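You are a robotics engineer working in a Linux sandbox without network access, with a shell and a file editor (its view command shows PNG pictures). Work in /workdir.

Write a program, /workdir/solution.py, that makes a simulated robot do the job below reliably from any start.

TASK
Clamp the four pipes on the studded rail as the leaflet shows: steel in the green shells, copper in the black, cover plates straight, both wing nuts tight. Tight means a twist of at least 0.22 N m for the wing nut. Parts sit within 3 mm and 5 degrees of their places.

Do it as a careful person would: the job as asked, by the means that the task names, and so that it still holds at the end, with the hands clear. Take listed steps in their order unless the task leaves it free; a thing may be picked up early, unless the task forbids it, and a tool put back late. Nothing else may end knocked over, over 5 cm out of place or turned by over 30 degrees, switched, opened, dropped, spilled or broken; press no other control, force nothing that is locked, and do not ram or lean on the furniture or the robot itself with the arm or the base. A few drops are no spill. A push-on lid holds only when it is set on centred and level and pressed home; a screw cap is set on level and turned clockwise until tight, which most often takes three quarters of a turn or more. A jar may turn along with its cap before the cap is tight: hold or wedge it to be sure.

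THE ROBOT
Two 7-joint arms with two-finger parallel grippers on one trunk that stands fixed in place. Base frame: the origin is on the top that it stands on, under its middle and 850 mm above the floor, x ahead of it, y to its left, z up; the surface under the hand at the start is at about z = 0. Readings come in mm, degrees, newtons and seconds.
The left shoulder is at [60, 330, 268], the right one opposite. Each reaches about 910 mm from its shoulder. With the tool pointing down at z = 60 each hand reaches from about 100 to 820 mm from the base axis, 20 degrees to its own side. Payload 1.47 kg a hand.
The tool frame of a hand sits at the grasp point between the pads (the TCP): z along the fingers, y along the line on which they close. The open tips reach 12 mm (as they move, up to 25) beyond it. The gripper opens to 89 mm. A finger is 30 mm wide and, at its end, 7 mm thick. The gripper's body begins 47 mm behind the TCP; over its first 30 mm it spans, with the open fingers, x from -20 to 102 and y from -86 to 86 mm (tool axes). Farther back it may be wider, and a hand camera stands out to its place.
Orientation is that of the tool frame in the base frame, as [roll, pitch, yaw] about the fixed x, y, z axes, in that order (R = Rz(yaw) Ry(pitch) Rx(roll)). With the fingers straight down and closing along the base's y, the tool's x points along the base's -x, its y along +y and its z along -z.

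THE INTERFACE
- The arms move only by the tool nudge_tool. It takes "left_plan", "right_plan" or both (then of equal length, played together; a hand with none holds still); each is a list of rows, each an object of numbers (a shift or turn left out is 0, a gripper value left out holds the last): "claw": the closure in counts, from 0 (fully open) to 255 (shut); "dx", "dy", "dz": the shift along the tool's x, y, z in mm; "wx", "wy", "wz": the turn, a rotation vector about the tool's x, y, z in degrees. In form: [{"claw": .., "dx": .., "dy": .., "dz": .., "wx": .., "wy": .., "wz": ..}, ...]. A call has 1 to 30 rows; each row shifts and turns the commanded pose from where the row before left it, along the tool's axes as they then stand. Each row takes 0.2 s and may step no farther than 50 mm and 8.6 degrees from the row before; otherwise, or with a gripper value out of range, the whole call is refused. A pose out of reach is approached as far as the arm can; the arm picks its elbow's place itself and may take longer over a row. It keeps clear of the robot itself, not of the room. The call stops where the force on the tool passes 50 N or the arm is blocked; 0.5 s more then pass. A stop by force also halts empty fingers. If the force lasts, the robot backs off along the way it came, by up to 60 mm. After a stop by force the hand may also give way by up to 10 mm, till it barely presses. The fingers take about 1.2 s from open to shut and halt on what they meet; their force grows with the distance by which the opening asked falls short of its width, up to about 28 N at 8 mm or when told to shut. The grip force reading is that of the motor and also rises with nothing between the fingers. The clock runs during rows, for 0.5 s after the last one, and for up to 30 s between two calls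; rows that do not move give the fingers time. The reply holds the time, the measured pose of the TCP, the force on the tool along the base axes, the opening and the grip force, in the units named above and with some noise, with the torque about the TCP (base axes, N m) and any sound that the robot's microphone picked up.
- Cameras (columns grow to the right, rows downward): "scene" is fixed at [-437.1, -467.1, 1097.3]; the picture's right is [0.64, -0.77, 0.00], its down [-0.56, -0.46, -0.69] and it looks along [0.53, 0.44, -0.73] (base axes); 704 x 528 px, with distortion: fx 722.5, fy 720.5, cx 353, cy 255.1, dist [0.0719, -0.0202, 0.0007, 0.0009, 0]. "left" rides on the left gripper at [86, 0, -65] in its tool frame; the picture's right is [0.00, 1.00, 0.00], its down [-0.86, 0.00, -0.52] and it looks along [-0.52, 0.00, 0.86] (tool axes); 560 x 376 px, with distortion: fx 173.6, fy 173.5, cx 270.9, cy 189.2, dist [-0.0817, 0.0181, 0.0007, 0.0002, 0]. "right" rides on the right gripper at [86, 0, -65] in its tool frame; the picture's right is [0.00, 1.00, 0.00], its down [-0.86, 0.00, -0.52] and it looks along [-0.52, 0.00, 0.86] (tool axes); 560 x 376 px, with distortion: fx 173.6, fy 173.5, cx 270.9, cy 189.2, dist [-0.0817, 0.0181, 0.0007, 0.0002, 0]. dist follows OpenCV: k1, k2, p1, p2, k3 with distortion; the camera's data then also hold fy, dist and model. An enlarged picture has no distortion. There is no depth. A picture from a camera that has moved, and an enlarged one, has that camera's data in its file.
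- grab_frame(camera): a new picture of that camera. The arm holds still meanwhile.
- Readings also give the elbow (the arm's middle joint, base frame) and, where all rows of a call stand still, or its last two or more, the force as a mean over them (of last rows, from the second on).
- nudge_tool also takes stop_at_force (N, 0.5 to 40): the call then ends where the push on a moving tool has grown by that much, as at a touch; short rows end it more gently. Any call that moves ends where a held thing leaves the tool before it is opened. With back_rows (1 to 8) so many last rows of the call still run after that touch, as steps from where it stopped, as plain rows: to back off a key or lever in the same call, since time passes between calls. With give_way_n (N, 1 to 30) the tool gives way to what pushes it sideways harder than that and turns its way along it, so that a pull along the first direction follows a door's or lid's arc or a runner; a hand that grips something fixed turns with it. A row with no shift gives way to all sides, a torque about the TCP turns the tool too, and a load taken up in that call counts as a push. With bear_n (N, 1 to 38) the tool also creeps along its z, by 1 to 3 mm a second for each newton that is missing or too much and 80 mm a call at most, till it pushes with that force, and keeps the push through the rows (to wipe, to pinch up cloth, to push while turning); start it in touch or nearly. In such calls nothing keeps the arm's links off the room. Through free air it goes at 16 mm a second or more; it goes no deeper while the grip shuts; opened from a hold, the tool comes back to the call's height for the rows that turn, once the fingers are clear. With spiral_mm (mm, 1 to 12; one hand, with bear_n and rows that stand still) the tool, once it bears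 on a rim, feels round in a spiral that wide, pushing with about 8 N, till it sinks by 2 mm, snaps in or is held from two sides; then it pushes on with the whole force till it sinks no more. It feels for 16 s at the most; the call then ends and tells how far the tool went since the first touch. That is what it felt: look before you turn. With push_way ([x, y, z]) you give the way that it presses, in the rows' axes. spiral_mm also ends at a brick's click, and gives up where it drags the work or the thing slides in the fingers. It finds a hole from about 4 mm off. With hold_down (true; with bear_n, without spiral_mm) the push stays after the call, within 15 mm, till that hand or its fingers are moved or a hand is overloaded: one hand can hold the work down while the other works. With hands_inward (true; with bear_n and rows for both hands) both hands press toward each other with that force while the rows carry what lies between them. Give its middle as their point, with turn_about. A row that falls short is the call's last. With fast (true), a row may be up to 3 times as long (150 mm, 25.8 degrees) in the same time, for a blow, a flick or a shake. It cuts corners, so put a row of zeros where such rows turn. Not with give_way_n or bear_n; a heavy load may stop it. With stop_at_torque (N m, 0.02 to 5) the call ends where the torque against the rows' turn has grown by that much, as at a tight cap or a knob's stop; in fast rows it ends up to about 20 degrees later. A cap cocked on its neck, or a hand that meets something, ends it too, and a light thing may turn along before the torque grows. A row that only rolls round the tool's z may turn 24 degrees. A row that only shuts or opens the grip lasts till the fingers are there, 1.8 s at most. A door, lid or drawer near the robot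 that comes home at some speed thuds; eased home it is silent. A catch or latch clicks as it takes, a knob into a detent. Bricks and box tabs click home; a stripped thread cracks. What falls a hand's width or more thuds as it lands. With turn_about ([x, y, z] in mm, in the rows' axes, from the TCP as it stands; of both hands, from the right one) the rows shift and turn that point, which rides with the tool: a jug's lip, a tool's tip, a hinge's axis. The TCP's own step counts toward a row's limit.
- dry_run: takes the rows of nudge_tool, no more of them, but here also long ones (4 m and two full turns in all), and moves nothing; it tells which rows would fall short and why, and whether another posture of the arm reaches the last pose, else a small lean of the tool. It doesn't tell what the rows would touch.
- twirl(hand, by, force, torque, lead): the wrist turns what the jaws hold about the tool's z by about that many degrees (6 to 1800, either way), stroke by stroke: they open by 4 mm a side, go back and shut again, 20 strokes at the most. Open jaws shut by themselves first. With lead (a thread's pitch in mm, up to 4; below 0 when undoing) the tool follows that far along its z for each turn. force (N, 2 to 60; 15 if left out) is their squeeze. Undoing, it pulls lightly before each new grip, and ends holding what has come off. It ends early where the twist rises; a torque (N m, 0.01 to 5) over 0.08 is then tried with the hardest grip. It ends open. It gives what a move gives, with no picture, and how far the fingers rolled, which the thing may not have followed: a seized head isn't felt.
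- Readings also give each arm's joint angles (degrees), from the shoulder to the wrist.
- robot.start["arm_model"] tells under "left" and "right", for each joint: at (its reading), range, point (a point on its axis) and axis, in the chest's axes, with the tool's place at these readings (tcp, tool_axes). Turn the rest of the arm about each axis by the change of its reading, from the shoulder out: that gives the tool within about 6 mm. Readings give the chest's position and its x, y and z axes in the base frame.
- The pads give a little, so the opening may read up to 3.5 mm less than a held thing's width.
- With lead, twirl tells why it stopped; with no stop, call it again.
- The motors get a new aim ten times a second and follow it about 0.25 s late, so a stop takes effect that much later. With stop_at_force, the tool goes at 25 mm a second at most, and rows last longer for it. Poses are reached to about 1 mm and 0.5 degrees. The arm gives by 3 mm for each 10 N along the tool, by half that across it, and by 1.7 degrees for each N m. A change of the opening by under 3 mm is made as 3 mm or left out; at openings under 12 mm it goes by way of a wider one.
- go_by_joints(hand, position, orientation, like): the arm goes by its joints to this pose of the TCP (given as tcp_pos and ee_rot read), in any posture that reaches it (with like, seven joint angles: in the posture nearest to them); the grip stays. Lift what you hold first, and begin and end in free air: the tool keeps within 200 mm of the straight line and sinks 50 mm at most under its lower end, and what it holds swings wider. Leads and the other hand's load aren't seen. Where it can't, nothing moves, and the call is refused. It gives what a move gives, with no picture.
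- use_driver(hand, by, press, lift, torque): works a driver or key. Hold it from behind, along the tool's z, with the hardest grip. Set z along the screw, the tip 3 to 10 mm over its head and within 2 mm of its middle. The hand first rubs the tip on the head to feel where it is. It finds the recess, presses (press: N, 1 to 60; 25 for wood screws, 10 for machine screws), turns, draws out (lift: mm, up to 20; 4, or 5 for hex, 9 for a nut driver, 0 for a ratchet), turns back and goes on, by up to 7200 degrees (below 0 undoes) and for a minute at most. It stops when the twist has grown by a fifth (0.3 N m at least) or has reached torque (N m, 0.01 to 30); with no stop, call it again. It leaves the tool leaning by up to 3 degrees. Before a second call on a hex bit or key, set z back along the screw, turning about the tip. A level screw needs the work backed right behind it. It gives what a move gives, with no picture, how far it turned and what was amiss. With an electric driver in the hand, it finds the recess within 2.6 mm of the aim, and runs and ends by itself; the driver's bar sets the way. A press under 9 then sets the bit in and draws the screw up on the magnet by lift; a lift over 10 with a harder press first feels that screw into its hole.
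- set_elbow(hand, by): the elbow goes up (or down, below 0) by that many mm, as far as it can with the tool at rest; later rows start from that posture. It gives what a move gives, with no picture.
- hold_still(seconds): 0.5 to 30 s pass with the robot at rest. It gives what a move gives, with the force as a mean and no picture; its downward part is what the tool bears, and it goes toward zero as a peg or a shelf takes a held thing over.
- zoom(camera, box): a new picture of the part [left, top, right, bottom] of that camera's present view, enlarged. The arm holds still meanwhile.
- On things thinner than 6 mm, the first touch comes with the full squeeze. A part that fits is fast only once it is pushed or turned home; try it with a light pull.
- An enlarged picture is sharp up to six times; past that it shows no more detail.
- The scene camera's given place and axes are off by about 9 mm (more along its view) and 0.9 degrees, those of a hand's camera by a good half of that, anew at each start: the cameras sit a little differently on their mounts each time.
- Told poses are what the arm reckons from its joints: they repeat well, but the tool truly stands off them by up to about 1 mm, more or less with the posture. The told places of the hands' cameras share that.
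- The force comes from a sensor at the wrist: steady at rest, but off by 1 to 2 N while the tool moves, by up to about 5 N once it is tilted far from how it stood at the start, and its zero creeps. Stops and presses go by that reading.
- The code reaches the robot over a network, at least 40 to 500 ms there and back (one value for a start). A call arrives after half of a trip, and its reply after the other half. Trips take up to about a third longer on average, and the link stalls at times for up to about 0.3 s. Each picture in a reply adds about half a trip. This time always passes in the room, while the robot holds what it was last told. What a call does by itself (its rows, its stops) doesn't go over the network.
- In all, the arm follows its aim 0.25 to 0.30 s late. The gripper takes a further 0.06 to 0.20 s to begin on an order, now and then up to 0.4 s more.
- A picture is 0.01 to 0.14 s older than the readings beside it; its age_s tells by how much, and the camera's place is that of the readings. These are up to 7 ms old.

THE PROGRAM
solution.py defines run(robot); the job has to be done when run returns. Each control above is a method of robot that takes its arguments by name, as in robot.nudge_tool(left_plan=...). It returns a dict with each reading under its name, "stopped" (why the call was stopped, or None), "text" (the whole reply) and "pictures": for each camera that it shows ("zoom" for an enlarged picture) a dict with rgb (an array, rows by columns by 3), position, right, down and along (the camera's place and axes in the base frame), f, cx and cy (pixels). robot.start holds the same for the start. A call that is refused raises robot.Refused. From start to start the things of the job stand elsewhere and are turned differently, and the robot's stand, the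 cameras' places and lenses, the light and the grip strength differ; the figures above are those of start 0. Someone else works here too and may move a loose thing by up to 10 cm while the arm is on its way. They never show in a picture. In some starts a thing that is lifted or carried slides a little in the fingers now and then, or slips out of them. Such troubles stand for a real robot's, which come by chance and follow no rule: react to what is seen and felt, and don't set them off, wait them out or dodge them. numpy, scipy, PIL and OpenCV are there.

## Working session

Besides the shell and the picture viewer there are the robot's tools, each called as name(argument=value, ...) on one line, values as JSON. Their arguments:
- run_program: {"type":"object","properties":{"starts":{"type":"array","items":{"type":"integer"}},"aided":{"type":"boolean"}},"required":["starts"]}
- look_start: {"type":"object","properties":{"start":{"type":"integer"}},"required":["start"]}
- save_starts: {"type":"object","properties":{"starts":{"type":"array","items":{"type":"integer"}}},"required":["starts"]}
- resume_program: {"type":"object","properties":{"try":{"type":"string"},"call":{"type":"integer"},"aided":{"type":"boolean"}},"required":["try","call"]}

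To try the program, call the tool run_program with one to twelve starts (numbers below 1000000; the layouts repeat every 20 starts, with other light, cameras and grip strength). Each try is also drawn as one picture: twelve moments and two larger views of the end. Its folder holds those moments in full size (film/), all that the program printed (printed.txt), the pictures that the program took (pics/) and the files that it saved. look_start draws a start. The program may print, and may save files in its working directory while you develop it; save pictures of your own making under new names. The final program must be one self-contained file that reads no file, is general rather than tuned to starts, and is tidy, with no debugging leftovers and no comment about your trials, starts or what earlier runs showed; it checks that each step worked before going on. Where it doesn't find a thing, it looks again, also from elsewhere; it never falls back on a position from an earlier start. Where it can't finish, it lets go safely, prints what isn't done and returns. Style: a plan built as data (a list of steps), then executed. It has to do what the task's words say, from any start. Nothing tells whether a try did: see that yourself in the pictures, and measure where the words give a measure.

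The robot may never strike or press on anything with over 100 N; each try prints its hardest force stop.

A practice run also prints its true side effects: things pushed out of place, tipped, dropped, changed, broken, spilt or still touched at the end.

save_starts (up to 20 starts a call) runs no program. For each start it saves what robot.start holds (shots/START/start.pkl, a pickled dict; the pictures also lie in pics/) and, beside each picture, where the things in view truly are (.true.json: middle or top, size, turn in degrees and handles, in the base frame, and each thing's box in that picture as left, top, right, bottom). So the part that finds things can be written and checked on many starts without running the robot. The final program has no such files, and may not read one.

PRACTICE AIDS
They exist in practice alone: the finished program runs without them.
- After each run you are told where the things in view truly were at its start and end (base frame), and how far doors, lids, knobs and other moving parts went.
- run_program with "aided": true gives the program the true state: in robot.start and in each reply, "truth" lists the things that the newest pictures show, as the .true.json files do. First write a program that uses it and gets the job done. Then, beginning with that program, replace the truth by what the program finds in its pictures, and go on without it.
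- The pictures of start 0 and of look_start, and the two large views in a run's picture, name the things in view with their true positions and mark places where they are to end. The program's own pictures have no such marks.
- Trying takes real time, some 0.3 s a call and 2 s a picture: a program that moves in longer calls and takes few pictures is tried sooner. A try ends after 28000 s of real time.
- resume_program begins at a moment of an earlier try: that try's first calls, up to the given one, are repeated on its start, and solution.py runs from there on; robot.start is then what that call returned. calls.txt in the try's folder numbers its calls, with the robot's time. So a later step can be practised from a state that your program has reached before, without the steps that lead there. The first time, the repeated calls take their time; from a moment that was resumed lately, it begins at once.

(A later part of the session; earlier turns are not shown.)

```bash
cd /workdir && cat src/g_handle.py src/h_job.py
```

```text
# ---------------------------------------------------------------- taking and putting

def look_at(hand, part, margin):
    return snap(hand, apply(part.pose, part.kind.shape.corners), margin)


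def nearest_twin(kind, pose, like):
    return min((pose @ twin for twin in kind.twins), key=lambda twin: apart(twin, like)[1])


def fit_on_rail(cell, view, part, pose):
    """The fit of a part near a level pose on the rail."""
    kind, solids = part.kind, [solid for other in cell.parts if other is not part for solid in other.solids()]
    if kind.cap_tint:
        return fit_pipe(view, kind, pose, solids, 20, 1.5)
    fits = [fit_part([view], kind, pose @ turn(z=yaw), solids, [2, 2, 0.01, 0.01, 0.01, 5], [3, 2, 1.2, 0.8, 0.6]) for yaw in (0, 9, -9)]
    return max(fits, key=lambda fit: fit.evidence)


def remeasure(cell, hand, part, radius):
    """Measures a part anew from where the hand is; it is lost if it does not show within the radius."""
    kind, view = part.kind, look_at(hand, part, radius + 8)
    if part.pose[2, 3] > SEAT:
        fit = fit_on_rail(cell, view, part, part.pose)
    else:
        fit = identify(cell, [view], kind, part.pose[:3, 3], radius, part.pose, part)
    if fit.quality < kind.least:
        cell.lose(part)
        raise Trouble(f'the {kind.name} is not where it was')
    part.pose = nearest_twin(kind, fit.pose, part.pose)


def grasp(hand, part, grip):
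    """Goes in along the fingers and shuts them on the part."""
    tool, opening = part.pose @ grip.pose, hand.gap
    short, narrow = (1.5, max(grip.width - 3.7, 1.5)) if grip.final else (5, 3)      # any hold will do to lay a nut elsewhere
    hand.approach(tool @ shift(z=-30))
    if not hand.feel(tool, 5) or apart(hand.pose, tool)[0] < short:
        hand.shut()
        if narrow < hand.gap < grip.width + short + 0.5:
            x, _, z, _, pitch, _ = untwist(inverse(hand.pose) @ tool)
            hand.load, hand.load_pose = part, twist([x, 0, z, 0, pitch, 0]) @ inverse(grip.pose)
            return
        hand.open(opening)
    hand.retreat(tool @ shift(z=-HOVER))
    raise Trouble(f'the fingers did not get hold of the {part.kind.name}')


def seen_in_hand(hand):
    """The load's pose in the tool's frame, as the camera shows it."""
    part, pose = hand.load, hand.pose @ hand.load_pose
    if part.kind.cap_tint:
        return hand.load_pose
    view = snap(hand, apply(pose, part.kind.shape.corners), 12)
    fit = fit_part([view], part.kind, pose, [], [3, 0.3, 2, 0.5, 5, 1], [4, 3, 2, 1.2, 0.8, 0.6], hand.pose)
    return inverse(hand.pose) @ fit.pose


def take(cell, part, carry):
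    hand, grip, planned = carry.hand, carry.grip, part.pose
    hand.open(carry.opening)
    hand.travel(way_in(planned @ grip.pose), carry.taking)
    remeasure(cell, hand, part, 12)
    if max(apart(planned, part.pose)) > 9 or finger_room(cell.solids(part), (part.pose @ grip.pose)[None], [hand.gap, grip.width])[0] < -0.5:
        raise Trouble(f'the {part.kind.name} needs another grip')
    grasp(hand, part, grip)
    hand.load_origin, hand.load_seen = part.pose, seen_in_hand(hand)
    hand.retreat(shift(z=headroom(part.kind, part.pose)) @ hand.aim)


def bring(hand, goal, like):
    """Carries the load to above a goal, and allows for its sliding in the fingers on the way."""
    kind = hand.load.kind
    hand.travel(way_down(kind, goal, inverse(hand.load_pose)), like)
    seen = seen_in_hand(hand)
    distance, degrees = apart(hand.load_seen, seen)
    if distance > 1 or degrees > 1.5:
        hand.load_pose, hand.load_seen = seen @ inverse(hand.load_seen) @ hand.load_pose, seen


def lower(hand, goal, start=12.0):
    """Lets the load down to a goal until it touches."""
    tool = goal @ inverse(hand.load_pose)
    hand.approach(shift(z=start) @ tool)
    hand.feel(shift(z=-2.5) @ tool, 3, 2)


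def release(hand):
    """Opens a little, and draws back to where the camera sees the part."""
    rise, start = headroom(hand.load.kind, hand.load.pose), hand.aim
    hand.open(openings(hand.gap)[1])
    if start[2, 2] > -0.99:
        hand.retreat(start @ shift(z=-30))
    hand.retreat(shift(z=start[2, 3] + rise - hand.aim[2, 3]) @ hand.aim)


def put_down(cell, hand, goal, like=PARKED):
    """Sets the load on the bench."""
    part = hand.load
    bring(hand, goal, like)
    lower(hand, goal)
    release(hand)
    part.pose = goal
    remeasure(cell, hand, part, 20)


def rake_out(cell, part, rake):
    """Pushes a part with the shut fingers to where it can be taken."""
    hand, planned = rake.hand, part.pose
    hand.open(30)
    hand.travel(rake.poses()[:1], rake.posture)
    remeasure(cell, hand, part, 12)
    if apart(planned, part.pose)[0] > 4:
        raise Trouble(f'the {part.kind.name} needs another push')
    hand.shut()
    hand.approach(rake.start @ shift(z=-20))
    if not hand.feel(rake.start, 4, 3):
        hand.feel(shift(*rake.way) @ rake.start, 6)
        part.pose = shift(*hand.pose[:3, 3] - rake.start[:3, 3]) @ part.pose
        hand.retreat(shift(*-3 * unit(rake.way)) @ hand.aim)
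    hand.retreat(hand.aim @ shift(z=-HOVER))
    hand.open(50)
    remeasure(cell, hand, part, 25)


# ---------------------------------------------------------------- mounting

PITCH, SNUG, TIGHT = 1.25, 0.13, 0.37       # the thread's pitch, and torques in N m


def above(hand, goal):
    """How high the load is above its goal."""
    return (hand.pose @ hand.load_pose)[2, 3] - goal[2, 3]


def sink(hand, goal, distance):
    """Lets the load sink by about so far, or to its goal, giving way to whatever guides it."""
    hand.press(4, [{}] * min(30, 5 + int(min(distance, above(hand, goal)) / 1.5)), give_way_n=1.5)


def feed_over_stud(hand, goal):
    """Finds the stud with the hole of the load and lets the load down it; tells whether it had to search."""
    rim = STUD_TIP - goal[2, 3] + hand.load.kind.shape.half[2]
    hand.glide(shift(z=rim + 4) @ goal @ inverse(hand.load_pose))
    sink(hand, goal, 12)
    if on_rim := above(hand, goal) > rim - 4:
        hand.press(5, [{}] * 2, spiral_mm=4)
    for _ in range(3):
        if 2.5 < above(hand, goal) < rim - 4:
            sink(hand, goal, rim)
    return on_rim


def measure_mounted(cell, hand, part, place):
    """The poses of a part and of its place on the rail, as one view shows both."""
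    points = apply(part.pose, part.kind.shape.corners)
    if part.kind.cap_tint:
        points = np.vstack([part.pose[:3, 3], points[(points - part.pose[:3, 3]) @ hand.pose[:3, 0] > 0]])
    view = snap(hand, points, 25)
    rail = fit_rail(cell, [view], cell.rail, [2, 2, 0.01, 0.01, 0.01, 1], [4, 3, 2, 1.2, 0.8, 0.6]).pose
    fit = fit_on_rail(cell, view, part, rail @ inverse(cell.rail) @ part.pose)
    if fit.quality < 0.6 * part.kind.least:
        cell.lose(part)
        raise Trouble(f'the {part.kind.name} does not show in its place')
    return fit.pose, nearest_twin(part.kind, rail @ place, fit.pose), rail


def make_sure(cell, hand, part, grip, place):
    """Checks that a part sits in its place, and sets it right if it does not."""
    for _ in range(4):
        part.pose, goal, rail = measure_mounted(cell, hand, part, place)
        distance, degrees = apart(part.pose, goal)
        if distance < 2 and degrees < 2.5:
            part.pose, part.placed = cell.rail @ place, True
            distance, degrees = apart(rail, cell.rail)
            if distance > 2.5 or degrees > 1.2:
                with contextlib.suppress(Trouble):
                    find_rail(cell)
            return
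        grasp(hand, part, grip)
        hand.glide(shift(z=1.5) @ hand.aim)
        lower(hand, goal, 1.5)
        release(hand)
    raise Trouble(f'the {part.kind.name} does not stay in its place')


def lay_on(cell, carry, place):
    """Mounts the shell, pipe or plate that is held."""
    hand, goal = carry.hand, carry.goal
    part = hand.load
    if part.kind.cap_tint:
        hand.approach(shift(z=12) @ goal @ inverse(hand.load_pose))
        hand.press(6, [{}] * 13, give_way_n=1.5)
    else:
        feed_over_stud(hand, goal)
    if not -3 < above(hand, goal) < (9 if part.kind.cap_tint else 5):
        raise Trouble(f'the {part.kind.name} did not come to its seat')
    release(hand)
    part.pose = goal
    make_sure(cell, hand, part, carry.grip, place)


def start_thread(hand, goal):
    """Turns the nut onto its stud until it holds a light pull, and gives its pose then."""
    nut, idle = hand.load, hand.read('force')[2]
    rim = STUD_TIP - goal[2, 3] + NUT.shape.half[2]
    for attempt in range(3):
        hand.glide(shift(z=rim + 4) @ goal @ inverse(hand.load_pose))
        hand.press(4, [{}] * 10, give_way_n=1.5)
        if attempt and above(hand, goal) > rim - 1.5:
            hand.press(5, [{}] * 2, spiral_mm=3)
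        first, down = nut.pose, -UP @ hand.aim[:3, :3]
        hand.press(5, [row(spin=7.5 * down)] * 24, give_way_n=1.5, turn_about=hand.load_pose[:3, 3].tolist())
        last = nut.pose
        hand.nudge([row(-2.5 * down)] * 3 + [{}] * 3, give_way_n=1.5)
        if hand.read('force')[2] < idle - 2:
            return shift(*(first + last)[:2, 3] / 2 - goal[:2, 3], last[2, 3] - goal[2, 3]) @ goal @ turn(z=180)
        hand.nudge([row(-10 * down)] + [row(spin=-7.5 * down)] * 24)
    raise Trouble('the thread did not take')


def screw_on(cell, carry, place):
    """Mounts the nut that is held, half a turn at a time, and tightens it."""
    hand, nut, grip = carry.hand, carry.hand.load, carry.grip.pose
    nut.pose, nut.placed = start_thread(hand, carry.goal), True
    turned, torque = 180.0, 0.0
    while torque < TIGHT:
        if turned > 172:
            hand.open(50)
            hand.nudge([{'wz': -22.5}] * 8)
            nut.pose, turned, idle, snug = nut.pose @ turn(z=180), turned - 180, hand.read('wrist_torque')[2], torque > SNUG / 2
            hand.glide(shift(z=1) @ nut.pose @ grip)
            hand.shut()
        start = hand.pose
        if snug:
            hand.nudge([{'wz': 2.5}] * 2 + [{}] * 2)
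        else:
            snug = hand.nudge([{'wz': 12, 'dz': PITCH / 30}] * 15, stop_at_torque=SNUG)
        degrees = (untwist(inverse(start) @ hand.pose)[5] + 90) % 360 - 90
        nut.pose, turned = nut.pose @ twist([0, 0, -PITCH * degrees / 360, 0, 0, -degrees]), turned + degrees
        torque = hand.read('wrist_torque')[2] - idle
        if nut.pose[2, 3] < carry.goal[2, 3] - 3:
            raise Trouble('the wing nut does not get tight')
    hand.open(50)
    hand.retreat(shift(z=HOVER) @ hand.aim)
    if nut.pose[2, 3] > carry.goal[2, 3] + 3:
        raise Trouble('the wing nut jams above its seat')

# ---------------------------------------------------------------- the job

@dataclass
class Step:
    words: str
    kind: Kind
    place: np.ndarray       # in the rail's frame
    mount: object = lay_on

    def goals(self, cell):
        turns = [turn(z=yaw) for yaw in range(0, 360, 45)] if self.kind is NUT else self.kind.twins
        return [cell.rail @ self.place @ twin for twin in turns]


def choose_part(cell, step):
    """The part that is easiest to bring to a step's place, and the carry or push that comes next for it."""
    kind, goals = step.kind, step.goals(cell)
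    if cell.count(kind) < kind.count:
        survey(cell, [kind], cell.last_seen.get(kind))
    parts = sorted((part for part in cell.parts if part.kind is kind and not part.placed),
                   key=lambda part: (part.pose[2, 3] < SEAT, round(overturn(part.pose, goals) / 45), part.pose[1, 3]))
    parts = [part for part in parts if overturn(part.pose, goals) < overturn(parts[0].pose, goals) + 100]
    for part in parts:
        if carry := plan_carry(cell, part, goals):
            return part, carry
    for part in parts:
        if part.pose[2, 3] < SEAT and (rake := plan_rake(cell, part)):
            return part, rake
    for part in parts:
        cell.lose(part)
    raise Trouble(f'no {kind.name} can be taken' if parts else f'no {kind.name} is to be found')


def let_go(cell, hand):
    """Puts what a hand holds back where it came from, else on a free spot, else on whatever is under it."""
    part, origin = hand.load, hand.load_origin
    elsewhere = [laid(part.kind, shift(*spot - origin[:3, 3]) @ origin, BOARD_TOP) for spot in free_spots(cell, part)]
    hand.retreat(shift(z=headroom(part.kind, part.pose)) @ hand.aim)
    for goal in [origin] * int(origin[2, 3] < SEAT) + elsewhere:
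        if hand.load:
            with contextlib.suppress(Trouble):
                put_down(cell, hand, goal)
    if hand.load:
        any(hand.feel(shift(z=-100) @ hand.aim) for _ in range(5))
        release(hand)
        cell.lose(part)


def recover(cell):
    """Empties the hands and brings them into the clear."""
    for hand in cell.hands:
        with contextlib.suppress(Trouble):
            if hand.load:
                let_go(cell, hand)
            if finger_room(cell.solids(), hand.pose[None], [hand.gap])[0] < 10:
                hand.open(max(hand.gap, 20))
                hand.retreat(hand.aim @ shift(z=-LIFT))


def carry_out(cell, step, attempts=14):
    done = sum(part.placed for part in cell.parts)
    for _ in range(attempts):
        try:
            part, move = choose_part(cell, step)
            if isinstance(move, Rake):
                rake_out(cell, part, move)
            else:
                part.shunned.append(move.grip)
                take(cell, part, move)
                if move.final:
                    bring(move.hand, move.goal, move.setting)
                    return step.mount(cell, move, step.place)
                put_down(cell, move.hand, move.goal, move.setting)
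            part.shunned.clear()
        except Trouble as trouble:
            print(f'{step.words}: {trouble}')
            recover(cell)
            if sum(part.placed for part in cell.parts) > done:
                raise
    raise Trouble('every attempt failed')


STUDS, FLIPPED, ALONG_RAIL = (('left', STUD_Y), ('right', -STUD_Y)), turn(x=180), turn(z=90)
PLAN = [
    *[Step(f'green shell, grooves up, on the {stud} stud', GREEN, shift(0, y, 125)) for stud, y in STUDS],
    *[Step(f'{which} steel pipe', STEEL, shift(x, 0, 134.1) @ ALONG_RAIL) for which, x in (('far', 24), ('near', -24))],
    *[Step(f'green shell, grooves down, on the {stud} stud', GREEN, shift(0, y, 143.1) @ FLIPPED) for stud, y in STUDS],
    *[Step(f'black shell, grooves up, on the {stud} stud', BLACK, shift(0, y, 159.2)) for stud, y in STUDS],
    *[Step(f'{which} copper pipe', COPPER, shift(x, 0, 166.4) @ ALONG_RAIL) for which, x in (('far', 20), ('near', -20))],
    *[Step(f'black shell, grooves down, on the {stud} stud', BLACK, shift(0, y, 173.7) @ FLIPPED) for stud, y in STUDS],
    *[Step(f'cover plate on the {stud} stud', PLATE, shift(0, y, 183.3)) for stud, y in STUDS],
    *[Step(f'wing nut tight on the {stud} stud', NUT, shift(0, y, 196.3), screw_on) for stud, y in STUDS],
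]


def run(robot):
    cell, to_do = Cell(robot), list(PLAN)
    try:
        get_ready(cell)
        while to_do:
            carry_out(cell, to_do[0])
            print(f'Done: {to_do.pop(0).words}')
    except Trouble as trouble:
        print(f'Stopped: {trouble}. Not done: {"; ".join(step.words for step in to_do)}.')
    for hand in cell.hands:
        with contextlib.suppress(Trouble):
            hand.park()
```

```bash
cd /workdir && for f in dev/hook.py dev/mk.sh dev/off.py dev/load.py dev/q2.py dev/q4.py dev/nl.sh dev/dryall.sh dev/sub.py dev/embed.py; do echo "#### $f"; cat $f; done; ls dev runs
```

```text
#### dev/hook.py

# ======== development hooks
import pickle, time, inspect
np.set_printoptions(precision=2,suppress=True,linewidth=170)
LOG={'n':0,'label':'','truth':None,'calls':0}
_view_init=View.__init__
def _saving_init(self,picture,hand):
    _view_init(self,picture,hand)
    fr=inspect.stack(0)[2]; L=fr.frame.f_locals; cell=hand.cell
    if fr.function.startswith('<') or fr.function=='look_at': fr=inspect.stack(0)[3]; L=fr.frame.f_locals
    kind=L.get('kind') or getattr(L.get('part'),'kind',None)
    LOG['n']+=1; self.name='v%03d_%s%s'%(LOG['n'],fr.function.replace('_',''),'-'+hand.side[0]+('-'+kind.name.split()[0] if kind and fr.function!='survey' else ''))
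    extra={k:L[k] for k in('point','radius','spot') if k in L}
    if 'part' in L and L['part'] in cell.parts: extra['part']=cell.parts.index(L['part'])
    pickle.dump(dict(png=cv2.imencode('.png',self.rgb)[1].tobytes(),f=self.focal,cx=self.centre[0],cy=self.centre[1],tool=self.tool,gap=self.gap,side=hand.side,camera=hand.camera,truth=LOG['truth'],extra=extra,rail=cell.rail,board=cell.board,robot=cell.robot_solids(),call=LOG['calls'],joints=[h.joints for h in cell.hands],parts=[(p.kind.name,p.pose,p.placed) for p in cell.parts],load=(hand.load.kind.name,hand.load_pose) if hand.load else None),open(self.name+'.pkl','wb'))
View.__init__=_saving_init
_call=Cell.call
def _logging_call(self,control,**a):
    LOG['calls']+=1
    try: r=_call(self,control,**a)
    except Refusal as e: note('REFUSED',e,a,[h.joints for h in self.hands]); raise
    if r.get('truth') is not None: LOG['truth']=r['truth']
    return r
Cell.call=_logging_call
def note(*a): print(*a,file=open('log.txt','a'))
def things_of(t): return t['things'] if isinstance(t,dict) else t
_print=print
def print(*a,**k):
    if 'file' in k: return _print(*a,**k)
    note('##',round(LOG.get('t',0)),'call',LOG['calls'],*a)
    if not str(a[0]).startswith('Done'): _print(round(LOG.get('t',0)),*a)
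def truth_near(kind,p):
    ts=[t for t in things_of(LOG['truth'] or []) if t['name'].split()[0]==kind.name.split()[0]]
    if not ts: return 'no truth'
    t=min(ts,key=lambda t:np.linalg.norm(np.array(t['centre'])-p)); return 'err %s (yaw %s tilt %s)'%((p-np.array(t['centre'])).round(1),t['yaw'],t['tilt'])
def yaw_of(P): return round(float(np.degrees(np.arctan2(P[1,0],P[0,0]))),1)
def wrap(name,after=None,before=None):
    f=globals()[name]
    def g(*a,**k):
        if before: before(*a,**k)
        r=f(*a,**k)
        if after: after(r,*a,**k)
        return r
    globals()[name]=g
def state(cell):
    ix=lambda p: cell.parts.index(p) if p else None
    return dict(board=cell.board,rail=cell.rail,parts=[(p.kind.name,p.pose,p.placed) for p in cell.parts],hands=[(h.camera,h.aim,ix(h.load),h.load_pose,h.load_origin,h.load_seen) for h in cell.hands],reading={k:v for k,v in cell.reading.items() if k not in('pictures','truth')},start={k:(v if k!='pictures' else {c:{**p,'rgb':p['rgb'].shape} for c,p in v.items()}) for k,v in cell.robot.start.items() if k!='truth'},calls=LOG['calls'])
def save_state(cell,name): pickle.dump(state(cell),open('s%03d_%s.pkl'%(LOG['calls'],name),'wb'))
def f1(x): return np.round(x,1)
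wrap('identify',lambda f,cell,views,kind,point,*a,**k: note('  identify',[v.name for v in views],(point-cell.board[:3,3]).round(),'->',f1(f.pose[:3,3]-cell.board[:3,3]),'yaw',yaw_of(f.pose),'up',f.pose[2,:3],'q %.2f'%f.quality,truth_near(kind,f.pose[:3,3])))
wrap('fit_on_rail',lambda f,cell,view,part,pose: note('  on rail',view.name,f1(untwist(inverse(pose)@f.pose)),'q %.2f'%f.quality,truth_near(part.kind,f.pose[:3,3])))
wrap('fit_rail',lambda f,cell,views,*a: note('  rail',[v.name for v in views],f1(f.pose[:3,3]),yaw_of(f.pose),'q %.2f'%f.quality))
wrap('take',None,lambda cell,part,c: note(' take',LOG['calls'],part.kind.name,f1(part.pose[:3,3]-cell.board[:3,3]),c.hand.side,'FINAL' if c.final else 'stage','w %.1f o %.0f'%(c.grip.width,c.opening),'at',f1(c.grip.pose[:3,3]+c.grip.pose[:3,2]*finger_reach(c.grip.width)),'lean %.0f -> %.0f'%(angle((part.pose@c.grip.pose)[:3,2],-UP),angle((c.goal@c.grip.pose)[:3,2],-UP)),'goal',f1(c.goal[:3,3]-cell.board[:3,3]),'tip %.0f'%angle(c.goal[:3,2],UP)))
wrap('grasp',lambda r,hand,part,grip: note('  gap',hand.gap,'force',hand.read('force'),f1(untwist(hand.load_pose@grip.pose))))
wrap('seen_in_hand',lambda r,hand: note('  in hand',LOG['n'],f1(untwist(r@inverse(hand.load_pose))[3:]),f1(r[:3,3]-hand.load_pose[:3,3]),'gap',hand.gap,truth_near(hand.load.kind,(hand.pose@hand.load_pose)[:3,3])))
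wrap('release',None,lambda hand: note('  release at',f1(untwist(inverse(hand.cell.rail)@hand.load.pose)[:3]),hand.read('force')))
wrap('choose_part',None,lambda cell,step: save_state(cell,'choose'))
_move=Hand.move
def _noting_move(self,control,**a):
    p,t=self.pose,self.cell.reading['time_s']
    try: return _move(self,control,**a)
    finally:
        r=self.cell.reading; LOG['t']=r['time_s']
        _print(LOG['calls'],round(r['time_s']),self.side[0],control[:5],*[k[:6] for k in a if k in('bear_n','spiral_mm','stop_at_force','stop_at_torque')],self.joints.round(),f1(self.pose[:3,3]),self.gap,self.read('force'),(r['stopped'] or '')[:150],file=open('moves.txt','a'))
        if r['stopped'] or 'bear_n' in a or 'stop_at_torque' in a or (len(a.get(self.side+'_plan',[]))==6 and a[self.side+'_plan'][-1]=={}): note('    move',LOG['calls'],{k:v for k,v in a.items() if k in('bear_n','spiral_mm','stop_at_force','stop_at_torque')},f1(self.pose[:3,3]-p[:3,3]),'turn %.0f gap %.0f'%(untwist(inverse(p)@self.pose)[5],self.gap),'F',self.read('force'),'T',self.read('wrist_torque'),'%.1fs'%(r['time_s']-t),(r['stopped'] or '')[:70])
Hand.move=_noting_move
wrap('rake_out',lambda r,cell,part,d: note('  raked to',f1(part.pose[:3,3]-cell.board[:3,3])),lambda cell,part,d: note(' rake',LOG['calls'],part.kind.name,f1(part.pose[:3,3]-cell.board[:3,3]),d.hand.side,'by',d.way.round(),'tool z',d.start[:3,2],'y',d.start[:3,1],'tip z',f1(apply(d.start,FINGER_ENDS)[:,2].min())))
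def restore_state(robot,S,fresh=True):
    """A cell in a saved state; the readings are the robot's if fresh."""
    now=robot.start; st=dict(S['start']); st['pictures']={c:{**p,'rgb':np.zeros(p['rgb'],np.uint8)} for c,p in st['pictures'].items()}
    robot.start=st; cell=Cell(robot); cell.reading=now if fresh and 'left_tcp_pos' in now else S['reading']
    kinds={k.name:k for k in(GREEN,BLACK,STEEL,COPPER,PLATE,NUT)}
    cell.board,cell.rail=S['board'],S['rail']; cell.parts=[Part(kinds[n],P,pl) for n,P,pl in S['parts']]
    for h,(h.camera,h.aim,i,h.load_pose,h.load_origin,h.load_seen) in zip(cell.hands,S['hands']): h.load=None if i is None else cell.parts[i]
    LOG['calls']=S['calls']; return cell
#### dev/mk.sh
#!/bin/bash
cd /workdir; cat src/*.py "$@" > solution.py
#### dev/off.py
exec(open('/workdir/dev/load.py').read()); exec(open('/workdir/dev/fake.py').read()); LOG={}
_h=open('/workdir/dev/hook.py').read(); exec(_h[_h.index('def restore_state'):])
#### dev/load.py
import sys,glob,pickle,time,json,os
os.environ['OMP_NUM_THREADS']=os.environ['OPENBLAS_NUM_THREADS']='1'
sys.path.insert(0,'/workdir/dev')
for f in sorted(glob.glob('/workdir/src/*.py')): exec(compile(open(f).read(),f,'exec'))
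np.set_printoptions(precision=2,suppress=True,linewidth=170); cv2.setNumThreads(1)
exec(open('/workdir/dev/truth.py').read())
import lay
BYNAME={k.name:k for k in KINDS.values()}
class FakeCell(Cell):
    def __init__(s,d):
        s.rail,s.board,s.hands,s.d=d['rail'],d.get('board',d['rail']),[],d
        s.parts=[Part(BYNAME[n],P,pl) for n,P,pl in d['parts']]
    def robot_solids(s): return s.d.get('robot',[])
class FakeHand: pass
def loadview(f):
    d=pickle.load(open(f,'rb')); h=FakeHand(); h.side,h.camera,h.pose,h.gap,h.cell=d['side'],d['camera'],d['tool'],d['gap'],FakeCell(d)
    h.load,h.load_pose=(Part(BYNAME[d['load'][0]],np.eye(4)),d['load'][1]) if d.get('load') else (None,None)
    v=View(dict(rgb=cv2.imdecode(np.frombuffer(d['png'],np.uint8),1),f=d['f'],cx=d['cx'],cy=d['cy']),h); v.d=d; v.cell=h.cell; v.x=d['extra']; v.name=f.split('/')[-1][:-4]; v.file=f
    return v
def views(run,pat): return [loadview(f) for f in sorted(glob.glob(run+'/v*'+pat+'*.pkl'))]
def truths(run):
    k=int(run.rstrip('/').split('start')[-1])%20; ts=lay.things(k); rail=truth_rail(ts); return rail,[truth_part(t,rail) for t in ts]
def montage(ims,cols,scale=1,f='/workdir/v/a.png',names=None):
    ims=[cv2.resize(np.ascontiguousarray(i),None,fx=scale,fy=scale,interpolation=cv2.INTER_AREA) for i in ims]
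    h=max(i.shape[0] for i in ims); w=max(i.shape[1] for i in ims); rows=(len(ims)+cols-1)//cols
    m=np.zeros((h*rows,w*cols,3),np.uint8)
    for k,i in enumerate(ims):
        if i.ndim==2: i=np.dstack([i]*3)
        i=np.ascontiguousarray(i.astype(np.uint8))
        if names: cv2.putText(i,names[k],(3,11),0,.4,(255,0,0),1)
        m[k//cols*h:k//cols*h+i.shape[0],k%cols*w:k%cols*w+i.shape[1]]=i
    cv2.imwrite(f,m[...,::-1])
def overlay(v,items,k=1,colour=(255,0,255),im=None):
    im=cv2.resize(v.rgb,None,fx=k,fy=k,interpolation=cv2.INTER_CUBIC) if im is None else im
    for it in items:
        o=it if isinstance(it,Outline) else Outline(v,it[0],inverse(v.camera)@it[1],v.fingers())
        for p,r in zip(o.pixels,o.rim):
            p=(p+.5)*k-.5
            if 0<=p[0]<im.shape[1]-1 and 0<=p[1]<im.shape[0]-1: cv2.circle(im,(int(round(p[0])),int(round(p[1]))),1,colour if r else (0,255,255),-1)
    return im
#### dev/q2.py
def run(robot):
    cell=restore_state(robot,STATE); h=cell.hands[0]
    goal=h.pose@h.load_pose; goal=shift(*(cell.rail@PLAN[-2].place)[:3,3])@turn(z=yaw_of(goal))
    grip=min((g for g in NUT.grips if g.final),key=lambda g:apart(g.pose,inverse(h.load_pose))[1])
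    screw_on(cell,Carry(h,grip,20,goal,True,None,None),PLAN[-2].place)
    print('first done')
    carry_out(cell,PLAN[-1])
    for h in cell.hands: h.park()
#### dev/q4.py
class Ready(Exception): pass
_cp=choose_part
def choose_part(cell,step):
    part,m=_cp(cell,step)
    if isinstance(m,Carry) and m.final: LOG['ready']=part; raise Ready
    return part,m
def run(robot):
    cell=Cell(robot); calibrate(cell)
    ts=things_of(robot.start['truth']); p=max([t['centre'] for t in ts if t['name']=='cover plate'],key=lambda c:c[1]); cell.board=cell.rail=shift(p[0]-155,p[1]+265,0)
    survey(cell,[PLATE,GREEN,BLACK,NUT]); done=[]
    for step in PLAN[-2:]:
        try: carry_out(cell,step,8)
        except Ready: done.append(LOG['ready']); done[-1].placed=True; print('ready')
        except Trouble as t: print('FAILED',t)
#### dev/nl.sh
for s in "$@"; do echo "=== $s"; awk '/ take | rake /{p=1} p' /workdir/runs/$s/log.txt | grep -v "release" | sed 's/wing nut //; s/identify \[.v\([0-9]*\)[^]]*\] \[[^]]*\]/v\1/; s/tight on the//; s/stopped in row/row/; s/(.* hand): the force.*//; s/{.stop_at_force.: \(.\)}/f\1/; s/ T \[[^]]*\]//; s/  */ /g' | cut -c1-150; done
#### dev/dryall.sh
#!/bin/bash
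# dry run on the given layouts, two at a time
cd /workdir
one(){ DRY=/tmp/dry$1 timeout 1500 python3 dev/dry.py $1 hook.py blind.py > /tmp/dry_$1.txt 2>&1; }
export -f one
printf '%s\n' "$@" | xargs -P2 -I{} bash -c 'one {}'
for k in "$@"; do echo "== $k: $(grep -c ' take ' /tmp/dry$k/log.txt) takes"; awk '{$1="";print}' /tmp/dry_$k.txt | uniq -c | cut -c1-170; done
#### dev/sub.py
def sub(f,a,b):
    import glob
    f=glob.glob('/workdir/src/'+f+'*')[0] if '/' not in f else f
    s=open(f).read(); assert s.count(a)==1,(f,a,s.count(a)); open(f,'w').write(s.replace(a,b))
#### dev/embed.py
import sys,base64,zlib
print("import base64,zlib\nSTATE=pickle.loads(zlib.decompress(base64.b64decode(%r)))"%base64.b64encode(zlib.compress(open(sys.argv[1],'rb').read())).decode())
dev:
arm1.py
blind.py
cal1.py
cal2.py
cal3.py
cal4.py
cal5.py
cal6.py
cal7.py
cal8.py
dry.py
dryall.sh
embed.py
f1.py
fake.py
geo1.py
geo2.py
geo3.py
geo4.py
hook.py
kin.py
lay.py
lib2.py
load.py
mk.sh
mont.py
moves.py
near.py
nl.sh
nutdry.sh
off.py
p1.py
p2.py
p3.py
p4.py
plan1.py
plib.py
q1.py
q2.py
q3.py
q4.py
q5.py
r1.py
r2.py
r3.py
r4.py
sal.py
show.py
state.py
stopnut.py
sub.py
t1.py
t2.py
t3.py
t4.py
t5.py
tmp.py
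truth.py
vis.py

runs:
002_start1
003_start1
004_start7
005_start7
006_start7
007_start0
007_start13
007_start16
008_start21
008_start22
008_start23
008_start26
008_start27
008_start29
008_start30
008_start31
008_start35
008_start37
009_start8
010_start8
011_start8
012_start8
013_start8
014_start14
014_start5
015_start14
016_start40
016_start41
016_start42
016_start43
016_start44
016_start46
016_start47
016_start49
016_start50
016_start53
017_start40
017_start47
018_start45
018_start48
018_start52
018_start54
019_start45
020_start45
021_start45
022_start45
022_start48
022_start52
022_start54
023_start45
024_start45
025_start45
026_start45
027_start28
027_start34
028_start20
028_start33
028_start36
028_start51
028_start67
028_start69
029_start100
029_start101
029_start107
029_start110
029_start111
029_start113
029_start116
029_start118
```

```bash
cd /workdir && grep -h -A1 REFUSED runs/029_start116/log.txt | cut -c1-700 | head -24; grep -c REFUSED runs/0{2[2-9]}_*/log.txt
```

```text
REFUSED go_by_joints was refused: it found no way there; nothing moved {'hand': 'right', 'position': [517.7123112918692, -225.79747933254555, 221.71760949092436], 'like': [58.5913914362345, -23.480150555676854, -44.47305807458903, 149.53829296706846, 67.52157505243468, 6.862361575328567, -65.66301457481156], 'orientation': [-149.93236914150415, -41.976268590888665, -1.0479714921164536]} [array([  83.9,  -44.4,  -69.3,  157.2,  131.8,  -41.4, -142.9]), array([ 52.3, -33.9, -49. ,  98.4, -24.8, 103.6,  -2.1])]
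REFUSED go_by_joints was refused: it found no way there; nothing moved {'hand': 'right', 'position': [514.487578171873, -219.58538839489262, 205.4023761058321], 'like': [65.6958089961697, -23.652891780150323, -51.570671388067346, 149.542270184762, 67.07983117513781, 6.844593325235952, -65.30119993739748], 'orientation': [-148.17020345451604, -39.51681174811705, -1.5589485298499455]} [array([  83.9,  -44.4,  -69.3,  157.2,  131.8,  -41.4, -142.9]), array([ 52.3, -33.9, -49. ,  98.4, -24.8, 103.6,  -2.1])]
REFUSED go_by_joints was refused: it found no way there; nothing moved {'hand': 'right', 'position': [520.071650417093, -231.51705760342674, 236.3391361279473], 'like': [51.6998468369478, -23.410868447966617, -37.58712643529845, 149.53412847837237, 67.87868739930143, 6.880829421025002, -65.95545835103819], 'orientation': [-152.01774595736148, -44.20355227868967, -0.2243645509134592]} [array([  83.9,  -44.4,  -69.3,  157.2,  131.8,  -41.4, -142.9]), array([ 52.3, -33.9, -49. ,  98.4, -24.8, 103.6,  -2.1])]
REFUSED go_by_joints was refused: it found no way there; nothing moved {'hand': 'right', 'position': [510.3526415236654, -212.9067523515896, 188.09547599134646], 'like': [72.86082072536566, -24.010448232855264, -58.72620772200154, 149.54573582135868, 66.44980721749585, 6.828940700839912, -64.78513666844171], 'orientation': [-146.68705037132307, -36.905513635506345, -1.7871512545732353]} [array([  83.9,  -44.4,  -69.3,  157.2,  131.8,  -41.4, -142.9]), array([ 52.3, -33.9, -49. ,  98.4, -24.8, 103.6,  -2.1])]
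REFUSED go_by_joints was refused: it found no way there; nothing moved {'hand': 'right', 'position': [517.7123112918692, -225.79747933254555, 221.71760949092436], 'like': [58.5913914362345, -23.480150555676854, -44.47305807458903, 149.53829296706846, 67.52157505243468, 6.862361575328567, -65.66301457481156], 'orientation': [-149.93236914150415, -41.976268590888665, -1.0479714921164536]} [array([  83.9,  -44.4,  -69.3,  157.2,  131.8,  -41.4, -142.9]), array([ 52.3, -33.9, -49. ,  98.4, -24.8, 103.6,  -2.1])]
REFUSED go_by_joints was refused: it found no way there; nothing moved {'hand': 'right', 'position': [514.487578171873, -219.58538839489262, 205.4023761058321], 'like': [65.6958089961697, -23.652891780150323, -51.570671388067346, 149.542270184762, 67.07983117513781, 6.844593325235952, -65.30119993739748], 'orientation': [-148.17020345451604, -39.51681174811705, -1.5589485298499455]} [array([  83.9,  -44.4,  -69.3,  157.2,  131.8,  -41.4, -142.9]), array([ 52.3, -33.9, -49. ,  98.4, -24.8, 103.6,  -2.1])]
REFUSED go_by_joints was refused: it found no way there; nothing moved {'hand': 'right', 'position': [520.071650417093, -231.51705760342674, 236.3391361279473], 'like': [51.6998468369478, -23.410868447966617, -37.58712643529845, 149.53412847837237, 67.87868739930143, 6.880829421025002, -65.95545835103819], 'orientation': [-152.01774595736148, -44.20355227868967, -0.2243645509134592]} [array([  83.9,  -44.4,  -69.3,  157.2,  131.8,  -41.4, -142.9]), array([ 52.3, -33.9, -49. ,  98.4, -24.8, 103.6,  -2.1])]
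REFUSED go_by_joints was refused: it found no way there; nothing moved {'hand': 'right', 'position': [510.3526415236654, -212.9067523515896, 188.09547599134646], 'like': [72.86082072536566, -24.010448232855264, -58.72620772200154, 149.54573582135868, 66.44980721749585, 6.828940700839912, -64.78513666844171], 'orientation': [-146.68705037132307, -36.905513635506345, -1.7871512545732353]} [array([  83.9,  -44.4,  -69.3,  157.2,  131.8,  -41.4, -142.9]), array([ 52.3, -33.9, -49. ,  98.4, -24.8, 103.6,  -2.1])]
## 58 call 50 wing nut tight on the left stud: the right arm finds no free way
--
REFUSED go_by_joints was refused: it found no way there; nothing moved {'hand': 'right', 'position': [557.3687683313635, -360.6303761795707, 207.42633495888106], 'like': [-33.59227155992902, -8.804040265220147, 24.190757709537692, 142.5166436735937, -81.12590783450314, 4.172602660684117, 54.60529036681475], 'orientation': [149.31679677483186, -35.42517087110636, 26.644150085949267]} [array([ -45.4,    2.2,   23. ,  150.3, -148.5,  -38.1,   99.7]), array([ 52.3, -33.8, -49. ,  98.4, -24.8, 103.6,  -2.2])]
REFUSED go_by_joints was refused: it found no way there; nothing moved {'hand': 'right', 'position': [556.0615262771993, -356.0498406923446, 203.6165739065351], 'like': [-28.012240818556588, -8.109912140371728, 19.12917736281915, 142.42718293999815, -83.7132641549949, 4.615973229251349, 56.570477112717334], 'orientation': [149.6363660731443, -35.368626369976006, 27.15598959462183]} [array([ -45.4,    2.2,   23. ,  150.3, -148.5,  -38.1,   99.7]), array([ 52.3, -33.8, -49. ,  98.4, -24.8, 103.6,  -2.2])]
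REFUSED go_by_joints was refused: it found no way there; nothing moved {'hand': 'right', 'position': [559.1749228125791, -366.1195410680839, 213.4706736279387], 'like': [-38.409593418172065, -9.799936181092272, 28.499372224773026, 142.54954144361284, -78.4613651478763, 3.8923336498953454, 52.56634114768861], 'orientation': [148.57063349654356, -35.57413323412386, 26.280365558753168]} [array([ -45.4,    2.2,   23. ,  150.3, -148.5,  -38.1,   99.7]), array([ 52.3, -33.8, -49. ,  98.4, -24.8, 103.6,  -2.2])]
REFUSED go_by_joints was refused: it found no way there; nothing moved {'hand': 'right', 'position': [555.5095435860082, -353.03102945234724, 202.52421045111555], 'like': [-23.30852580238999, -7.822477435372997, 14.842883950142408, 142.32474648737875, -85.63663309548468, 5.056231467987612, 58.023669247367884], 'orientation': [149.5760208087301, -35.43148766526136, 27.672397649118828]} [array([ -45.4,    2.2,   23. ,  150.3, -148.5,  -38.1,   99.7]), array([ 52.3, -33.8, -49. ,  98.4, -24.8, 103.6,  -2.2])]
REFUSED go_by_joints was refused: it found no way there; nothing moved {'hand': 'right', 'position': [520.4182395142559, -322.16809909653534, 147.3469624384178], 'like': [-31.24456977996547, -4.4942084750116695, 21.923748508735017, 146.49424728574792, -87.81802638183193, -2.4747885238126806, 61.29592097366382], 'orientation': [161.19763833114064, -33.36500299298879, 24.243498817892075]} [array([ -45.4,    2.2,   23. ,  150.3, -148.5,  -38.1,   99.7]), array([ 52.3, -33.8, -49. ,  98.4, -24.8, 103.6,  -2.2])]
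REFUSED go_by_joints was refused: it found no way there; nothing moved {'hand': 'right', 'position': [519.0840375492115, -321.8557007299628, 145.52301217206139], 'like': [-26.178961363458225, -4.187937962583769, 16.93531019127761, 146.39369282637267, -89.4531620340325, -2.0914747370932965, 62.498617034235316], 'orientation': [161.17003934431094, -33.20212926541502, 24.460882308609584]} [array([ -45.4,    2.2,   23. ,  150.3, -148.5,  -38.1,   99.7]), array([ 52.3, -33.8, -49. ,  98.4, -24.8, 103.6,  -2.2])]
REFUSED go_by_joints was refused: it found no way there; nothing moved {'hand': 'right', 'position': [522.2566997954976, -322.8734860463436, 150.30100026750358], 'like': [-35.72491586413234, -4.981910123695409, 26.342424774345588, 146.57729467762385, -86.11186669239679, -2.80756654847605, 60.03203772881353], 'orientation': [161.00253478675143, -33.60993995091758, 24.12546006705772]} [array([ -45.4,    2.2,   23. ,  150.3, -148.5,  -38.1,   99.7]), array([ 52.3, -33.8, -49. ,  98.4, -24.8, 103.6,  -2.2])]
REFUSED go_by_joints was refused: it found no way there; nothing moved {'hand': 'right', 'position': [518.4370825858754, -321.8281617413925, 145.03986918382725], 'like': [-21.949160864737333, -4.092330686401477, 12.779545562897255, 146.30464496109403, -90.68414739535083, -1.7624203387205633, 63.39952940778513], 'orientation': [160.9949987491102, -33.15488807992622, 24.70327857224765]} [array([ -45.4,    2.2,   23. ,  150.3, -148.5,  -38.1,   99.7]), array([ 52.3, -33.8, -49. ,  98.4, -24.8, 103.6,  -2.2])]
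## 104 call 88 wing nut tight on the left stud: the right arm finds no free way
--
REFUSED go_by_joints was refused: it found no way there; nothing moved {'hand': 'right', 'position': [524.1008564170521, -175.28827160285164, 188.4120221932568], 'like': [-5.921510195044078, -8.73111254046222, 24.680560150378994, 146.6122706624736, -8.01284592772447, 9.832954791286255, -42.47154390303143], 'orientation': [151.73900197776976, -15.608978606052075, 73.47627275896248]} [array([ -37.5,    5.2,   19.8,  146.1, -153.9,  -39.5,  -72.4]), array([ 52.2, -33.8, -49. ,  98.4, -24.8, 103.6,  -2.2])]
REFUSED go_by_joints was refused: it found no way there; nothing moved {'hand': 'right', 'position': [523.0015076839877, -174.87635389749298, 187.9554154074201], 'like': [-6.687921211893013, -8.92776774646876, 25.73021823684249, 146.8897388328975, -5.797874616233457, 9.61605945359463, -44.21590568945845], 'orientation': [151.92065652547993, -15.898562729324068, 73.529263821571]} [array([ -37.5,    5.2,   19.8,  146.1, -153.9,  -39.5,  -72.4]), array([ 52.2, -33.8, -49. ,  98.4, -24.8, 103.6,  -2.2])]
REFUSED go_by_joints was refused: it found no way there; nothing moved {'hand': 'right', 'position': [524.937939054056, -175.7712812965957, 188.25850107641827], 'like': [-1.891494239450651, -8.283289973649715, 20.144956075802554, 146.2980414208823, -12.099496848540667, 10.14271631188916, -39.33681490155578], 'orientation': [151.6193872416873, -15.307741934935793, 73.41715292177574]} [array([ -37.5,    5.2,   19.8,  146.1, -153.9,  -39.5,  -72.4]), array([ 52.2, -33.8, -49. ,  98.4, -24.8, 103.6,  -2.2])]
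REFUSED go_by_joints was refused: it found no way there; nothing moved {'hand': 'right', 'position': [546.468899650588, -211.06289158523555, 174.47935784559445], 'like': [-35.71742862930287, -2.442924699524576, 39.95301525453416, 142.1473264288162, -75.06111958966372, -2.971972681838679, -24.24561097441878], 'orientation': [139.81706797989213, 5.411966545850987, 103.1590967054552]} [array([ -37.5,    5.2,   19.8,  146.1, -153.9,  -39.5,  -72.4]), array([ 52.2, -33.8, -49. ,  98.4, -24.8, 103.6,  -2.2])]grep: runs/0{2[2-9]}_*/log.txt: No such file or directory
```

```bash
cd /workdir && bash dev/nl.sh 029_start110 | head -50; ls runs/029_start110 | head -60
```

```text
=== 029_start110
 take 32 [ -22.5 -445.2 8. ] left stage w 10.5 o 18 at [-12. 3.1 -5.2] lean 0 -> 0 goal [ 30. -250. 20.] tip 90
 v025 -> [ -23.2 -439.1 8. ] yaw 48.2 up [-0. 1. 0.] q 0.54 err [-0.2 -0.1 0. ] (yaw 47.0 tilt 90)
## 55 call 37 left stud: the wing nut needs another grip
 take 37 [ -23.2 -439.1 8. ] left stage w 10.5 o 26 at [ 0. 4.8 -5.2] lean 0 -> 0 goal [ 30. -250. 20.] tip 90
 v026 -> [ -23.7 -438.9 8. ] yaw 48.3 up [-0. 1. 0.] q 0.67 err [-0.7 0.1 0. ] (yaw 47.0 tilt 90)
 gap 9.9 force [ 1. -0.4 0.6] [ 0.1 0. -0.4 0. 0. 0. ]
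 in hand 27 [-0. -5.5 0.2] [-0.1 0.2 0. ] gap 9.9 err [0.4 0.1 0. ] (yaw 47.0 tilt 91)
 in hand 28 [-0. -5.5 0.2] [ 0.7 -0. 0.1] gap 9.9 err [-0.1 -0.5 -0.2] (yaw 179.0 tilt 91)
 move 50 f3 [ 0.4 -0.5 -12.1] turn 0 gap 10 F [ 0.4 -0.2 0.4] 2.5s row 8 
 v029 -> [ 32.1 -251.1 20. ] yaw -179.5 up [-0. 1. 0.] q 0.56 err [ 0.1 -0.1 0. ] (yaw -180.0 tilt 90)
 take 53 [ 269. -355.6 20. ] right stage w 10.5 o 26 at [ 0. 3.1 -5.2] lean 0 -> 0 goal [ 225. -385. 20.] tip 90
 v030 -> [ 253.1 -349.5 20. ] yaw 152.8 up [-0. 1. 0.] q 0.39 err [-6.9 4.5 0. ] (yaw 143.0 tilt 90)
## 99 call 58 left stud: the wing nut needs another grip
 take 58 [ 253.1 -349.5 20. ] right stage w 40.8 o 57 at [ 0. 0.6 13.5] lean 30 -> 30 goal [ 225. -385. 20.] tip 90
 v031 -> [ 265.5 -343.2 20. ] yaw 146.8 up [-0. 1. -0.] q 0.21 err [ 5.5 10.8 0. ] (yaw 143.0 tilt 90)
## 106 call 61 left stud: the wing nut is not where it was
 v033 -> [ 263.5 -350.4 20. ] yaw 142.8 up [0. 1. 0.] q 0.32 err [3.5 3.6 0. ] (yaw 143.0 tilt 90)
 take 64 [ 263.5 -350.4 20. ] right stage w 10.5 o 26 at [ 0. 3.1 -5.2] lean 0 -> 0 goal [ 225. -385. 20.] tip 90
 v034 -> [ 268.7 -361. 20. ] yaw 147.8 up [0. 1. 0.] q 0.56 err [ 8.7 -7. 0. ] (yaw 143.0 tilt 90)
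## 120 call 67 left stud: the wing nut needs another grip
 take 67 [ 268.7 -361. 20. ] right stage w 10.5 o 26 at [ 0. 3.1 -5.2] lean 0 -> 0 goal [ 225. -385. 20.] tip 90
 v035 -> [ 256. -351.1 20. ] yaw 150.9 up [0. 1. 0.] q 0.28 err [-4. 2.9 0. ] (yaw 143.0 tilt 90)
## 127 call 69 left stud: the wing nut is not where it was
 v037 -> [ 255.4 -350.2 20. ] yaw 142.5 up [-0. 1. 0.] q 0.76 err [-4.6 3.8 0. ] (yaw 143.0 tilt 90)
 take 72 [ 255.4 -350.2 20. ] right stage w 40.8 o 49 at [ 0. -2.7 -7.6] lean 0 -> 0 goal [ 225. -310. 20.] tip 90
 v038 -> [ 268.4 -347.6 20. ] yaw 141.4 up [0. 1. 0.] q 0.38 err [8.4 6.4 0. ] (yaw 143.0 tilt 90)
## 137 call 75 left stud: the wing nut needs another grip
 take 75 [ 268.4 -347.6 20. ] right stage w 10.5 o 26 at [ 0. 3.1 -5.2] lean 0 -> 0 goal [ 225. -385. 20.] tip 90
 v039 -> [ 267.8 -361.2 20. ] yaw 148.6 up [0. 1. 0.] q 0.56 err [ 7.8 -7.2 0. ] (yaw 143.0 tilt 90)
## 148 call 78 left stud: the wing nut needs another grip
## 148 call 78 FAILED every attempt failed
 take 78 [ 267.8 -361.2 20. ] right stage w 10.5 o 26 at [ 0. 3.1 -5.2] lean 0 -> 0 goal [ 225. -385. 20.] tip 90
 v040 -> [ 253. -349.6 20. ] yaw 155.0 up [-0. 1. 0.] q 0.42 err [-7. 4.4 0. ] (yaw 143.0 tilt 90)
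## 154 call 80 right stud: the wing nut needs another grip
 take 80 [ 253. -349.6 20. ] right stage w 40.8 o 57 at [ 0. 0.6 13.5] lean 30 -> 30 goal [ 225. -385. 20.] tip 90
 v041 -> [ 265.3 -341.6 20. ] yaw 137.5 up [0. 1. 0.] q 0.21 err [ 5.3 12.4 0. ] (yaw 143.0 tilt 90)
## 160 call 83 right stud: the wing nut is not where it was
 v043 -> [ 253. -349.1 20. ] yaw 141.8 up [-0. 1. 0.] q 0.65 err [-7. 4.9 0. ] (yaw 143.0 tilt 90)
 take 87 [ 253. -349.1 20. ] right stage w 40.8 o 57 at [ 0. -2.7 -7.6] lean 0 -> 0 goal [ 225. -310. 20.] tip 90
 v044 -> [ 269.5 -348.2 20. ] yaw 140.3 up [0. 1. 0.] q 0.38 err [9.5 5.8 0. ] (yaw 143.0 tilt 90)
## 172 call 90 right stud: the wing nut needs another grip
 take 90 [ 269.5 -348.2 20. ] right stage w 10.5 o 26 at [ 8. 3.1 -5.2] lean 0 -> 0 goal [ 225. -385. 20.] tip 90
 v045 -> [ 268.4 -362.2 20. ] yaw 148.6 up [0. 1. 0.] q 0.53 err [ 8.4 -8.2 0. ] (yaw 143.0 tilt 90)
## 183 call 93 right stud: the wing nut needs another grip
 take 93 [ 268.4 -362.2 20. ] right stage w 10.5 o 26 at [ 0. 3.1 -5.2] lean 0 -> 0 goal [ 225. -385. 20.] tip 90
 v046 -> [ 255.7 -351.3 20. ] yaw 151.1 up [0. 1. 0.] q 0.26 err [-4.3 2.7 0. ] (yaw 143.0 tilt 90)
## 189 call 95 right stud: the wing nut is not where it was
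 v048 -> [ 264.7 -345.1 20. ] yaw 145.2 up [-0. 1. 0.] q 0.40 err [4.7 8.9 0. ] (yaw 143.0 tilt 90)
 take 98 [ 264.7 -345.1 20. ] right stage w 10.5 o 26 at [ 0. 3.1 -5.2] lean 0 -> 0 goal [ 225. -385. 20.] tip 90
calls.txt
film
film.png
log.txt
moves.txt
pics
printed.txt
s032_choose.pkl
s037_choose.pkl
s053_choose.pkl
s058_choose.pkl
s061_choose.pkl
s067_choose.pkl
s069_choose.pkl
s075_choose.pkl
s078_choose.pkl
s080_choose.pkl
s083_choose.pkl
s090_choose.pkl
s093_choose.pkl
s095_choose.pkl
s100_choose.pkl
s102_choose.pkl
solution.py
v001_calibrate-r.pkl
v002_calibrate-r.pkl
v003_calibrate-l.pkl
v004_calibrate-l.pkl
v005_survey-r.pkl
v006_examine-r-cover.pkl
v007_examine-r-cover.pkl
v008_examine-r-cover.pkl
v009_examine-r-black.pkl
v010_examine-r-black.pkl
v011_examine-r-black.pkl
v012_examine-r-wing.pkl
v013_examine-r-wing.pkl
v014_survey-r.pkl
v015_examine-r-green.pkl
v016_examine-r-green.pkl
v017_examine-r-green.pkl
v018_examine-r-green.pkl
v019_examine-r-black.pkl
v020_examine-r-black.pkl
v021_examine-r-black.pkl
v022_examine-r-wing.pkl
v023_survey-r.pkl
v024_examine-r-black.pkl
v025_remeasure-l-wing.pkl
v026_remeasure-l-wing.pkl
v027_seeninhand-l-wing.pkl
v028_seeninhand-l-wing.pkl
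v029_remeasure-l-wing.pkl
v030_remeasure-r-wing.pkl
v031_remeasure-r-wing.pkl
v032_survey-r.pkl
v033_examine-r-wing.pkl
v034_remeasure-r-wing.pkl
v035_remeasure-r-wing.pkl
v036_survey-r.pkl
```

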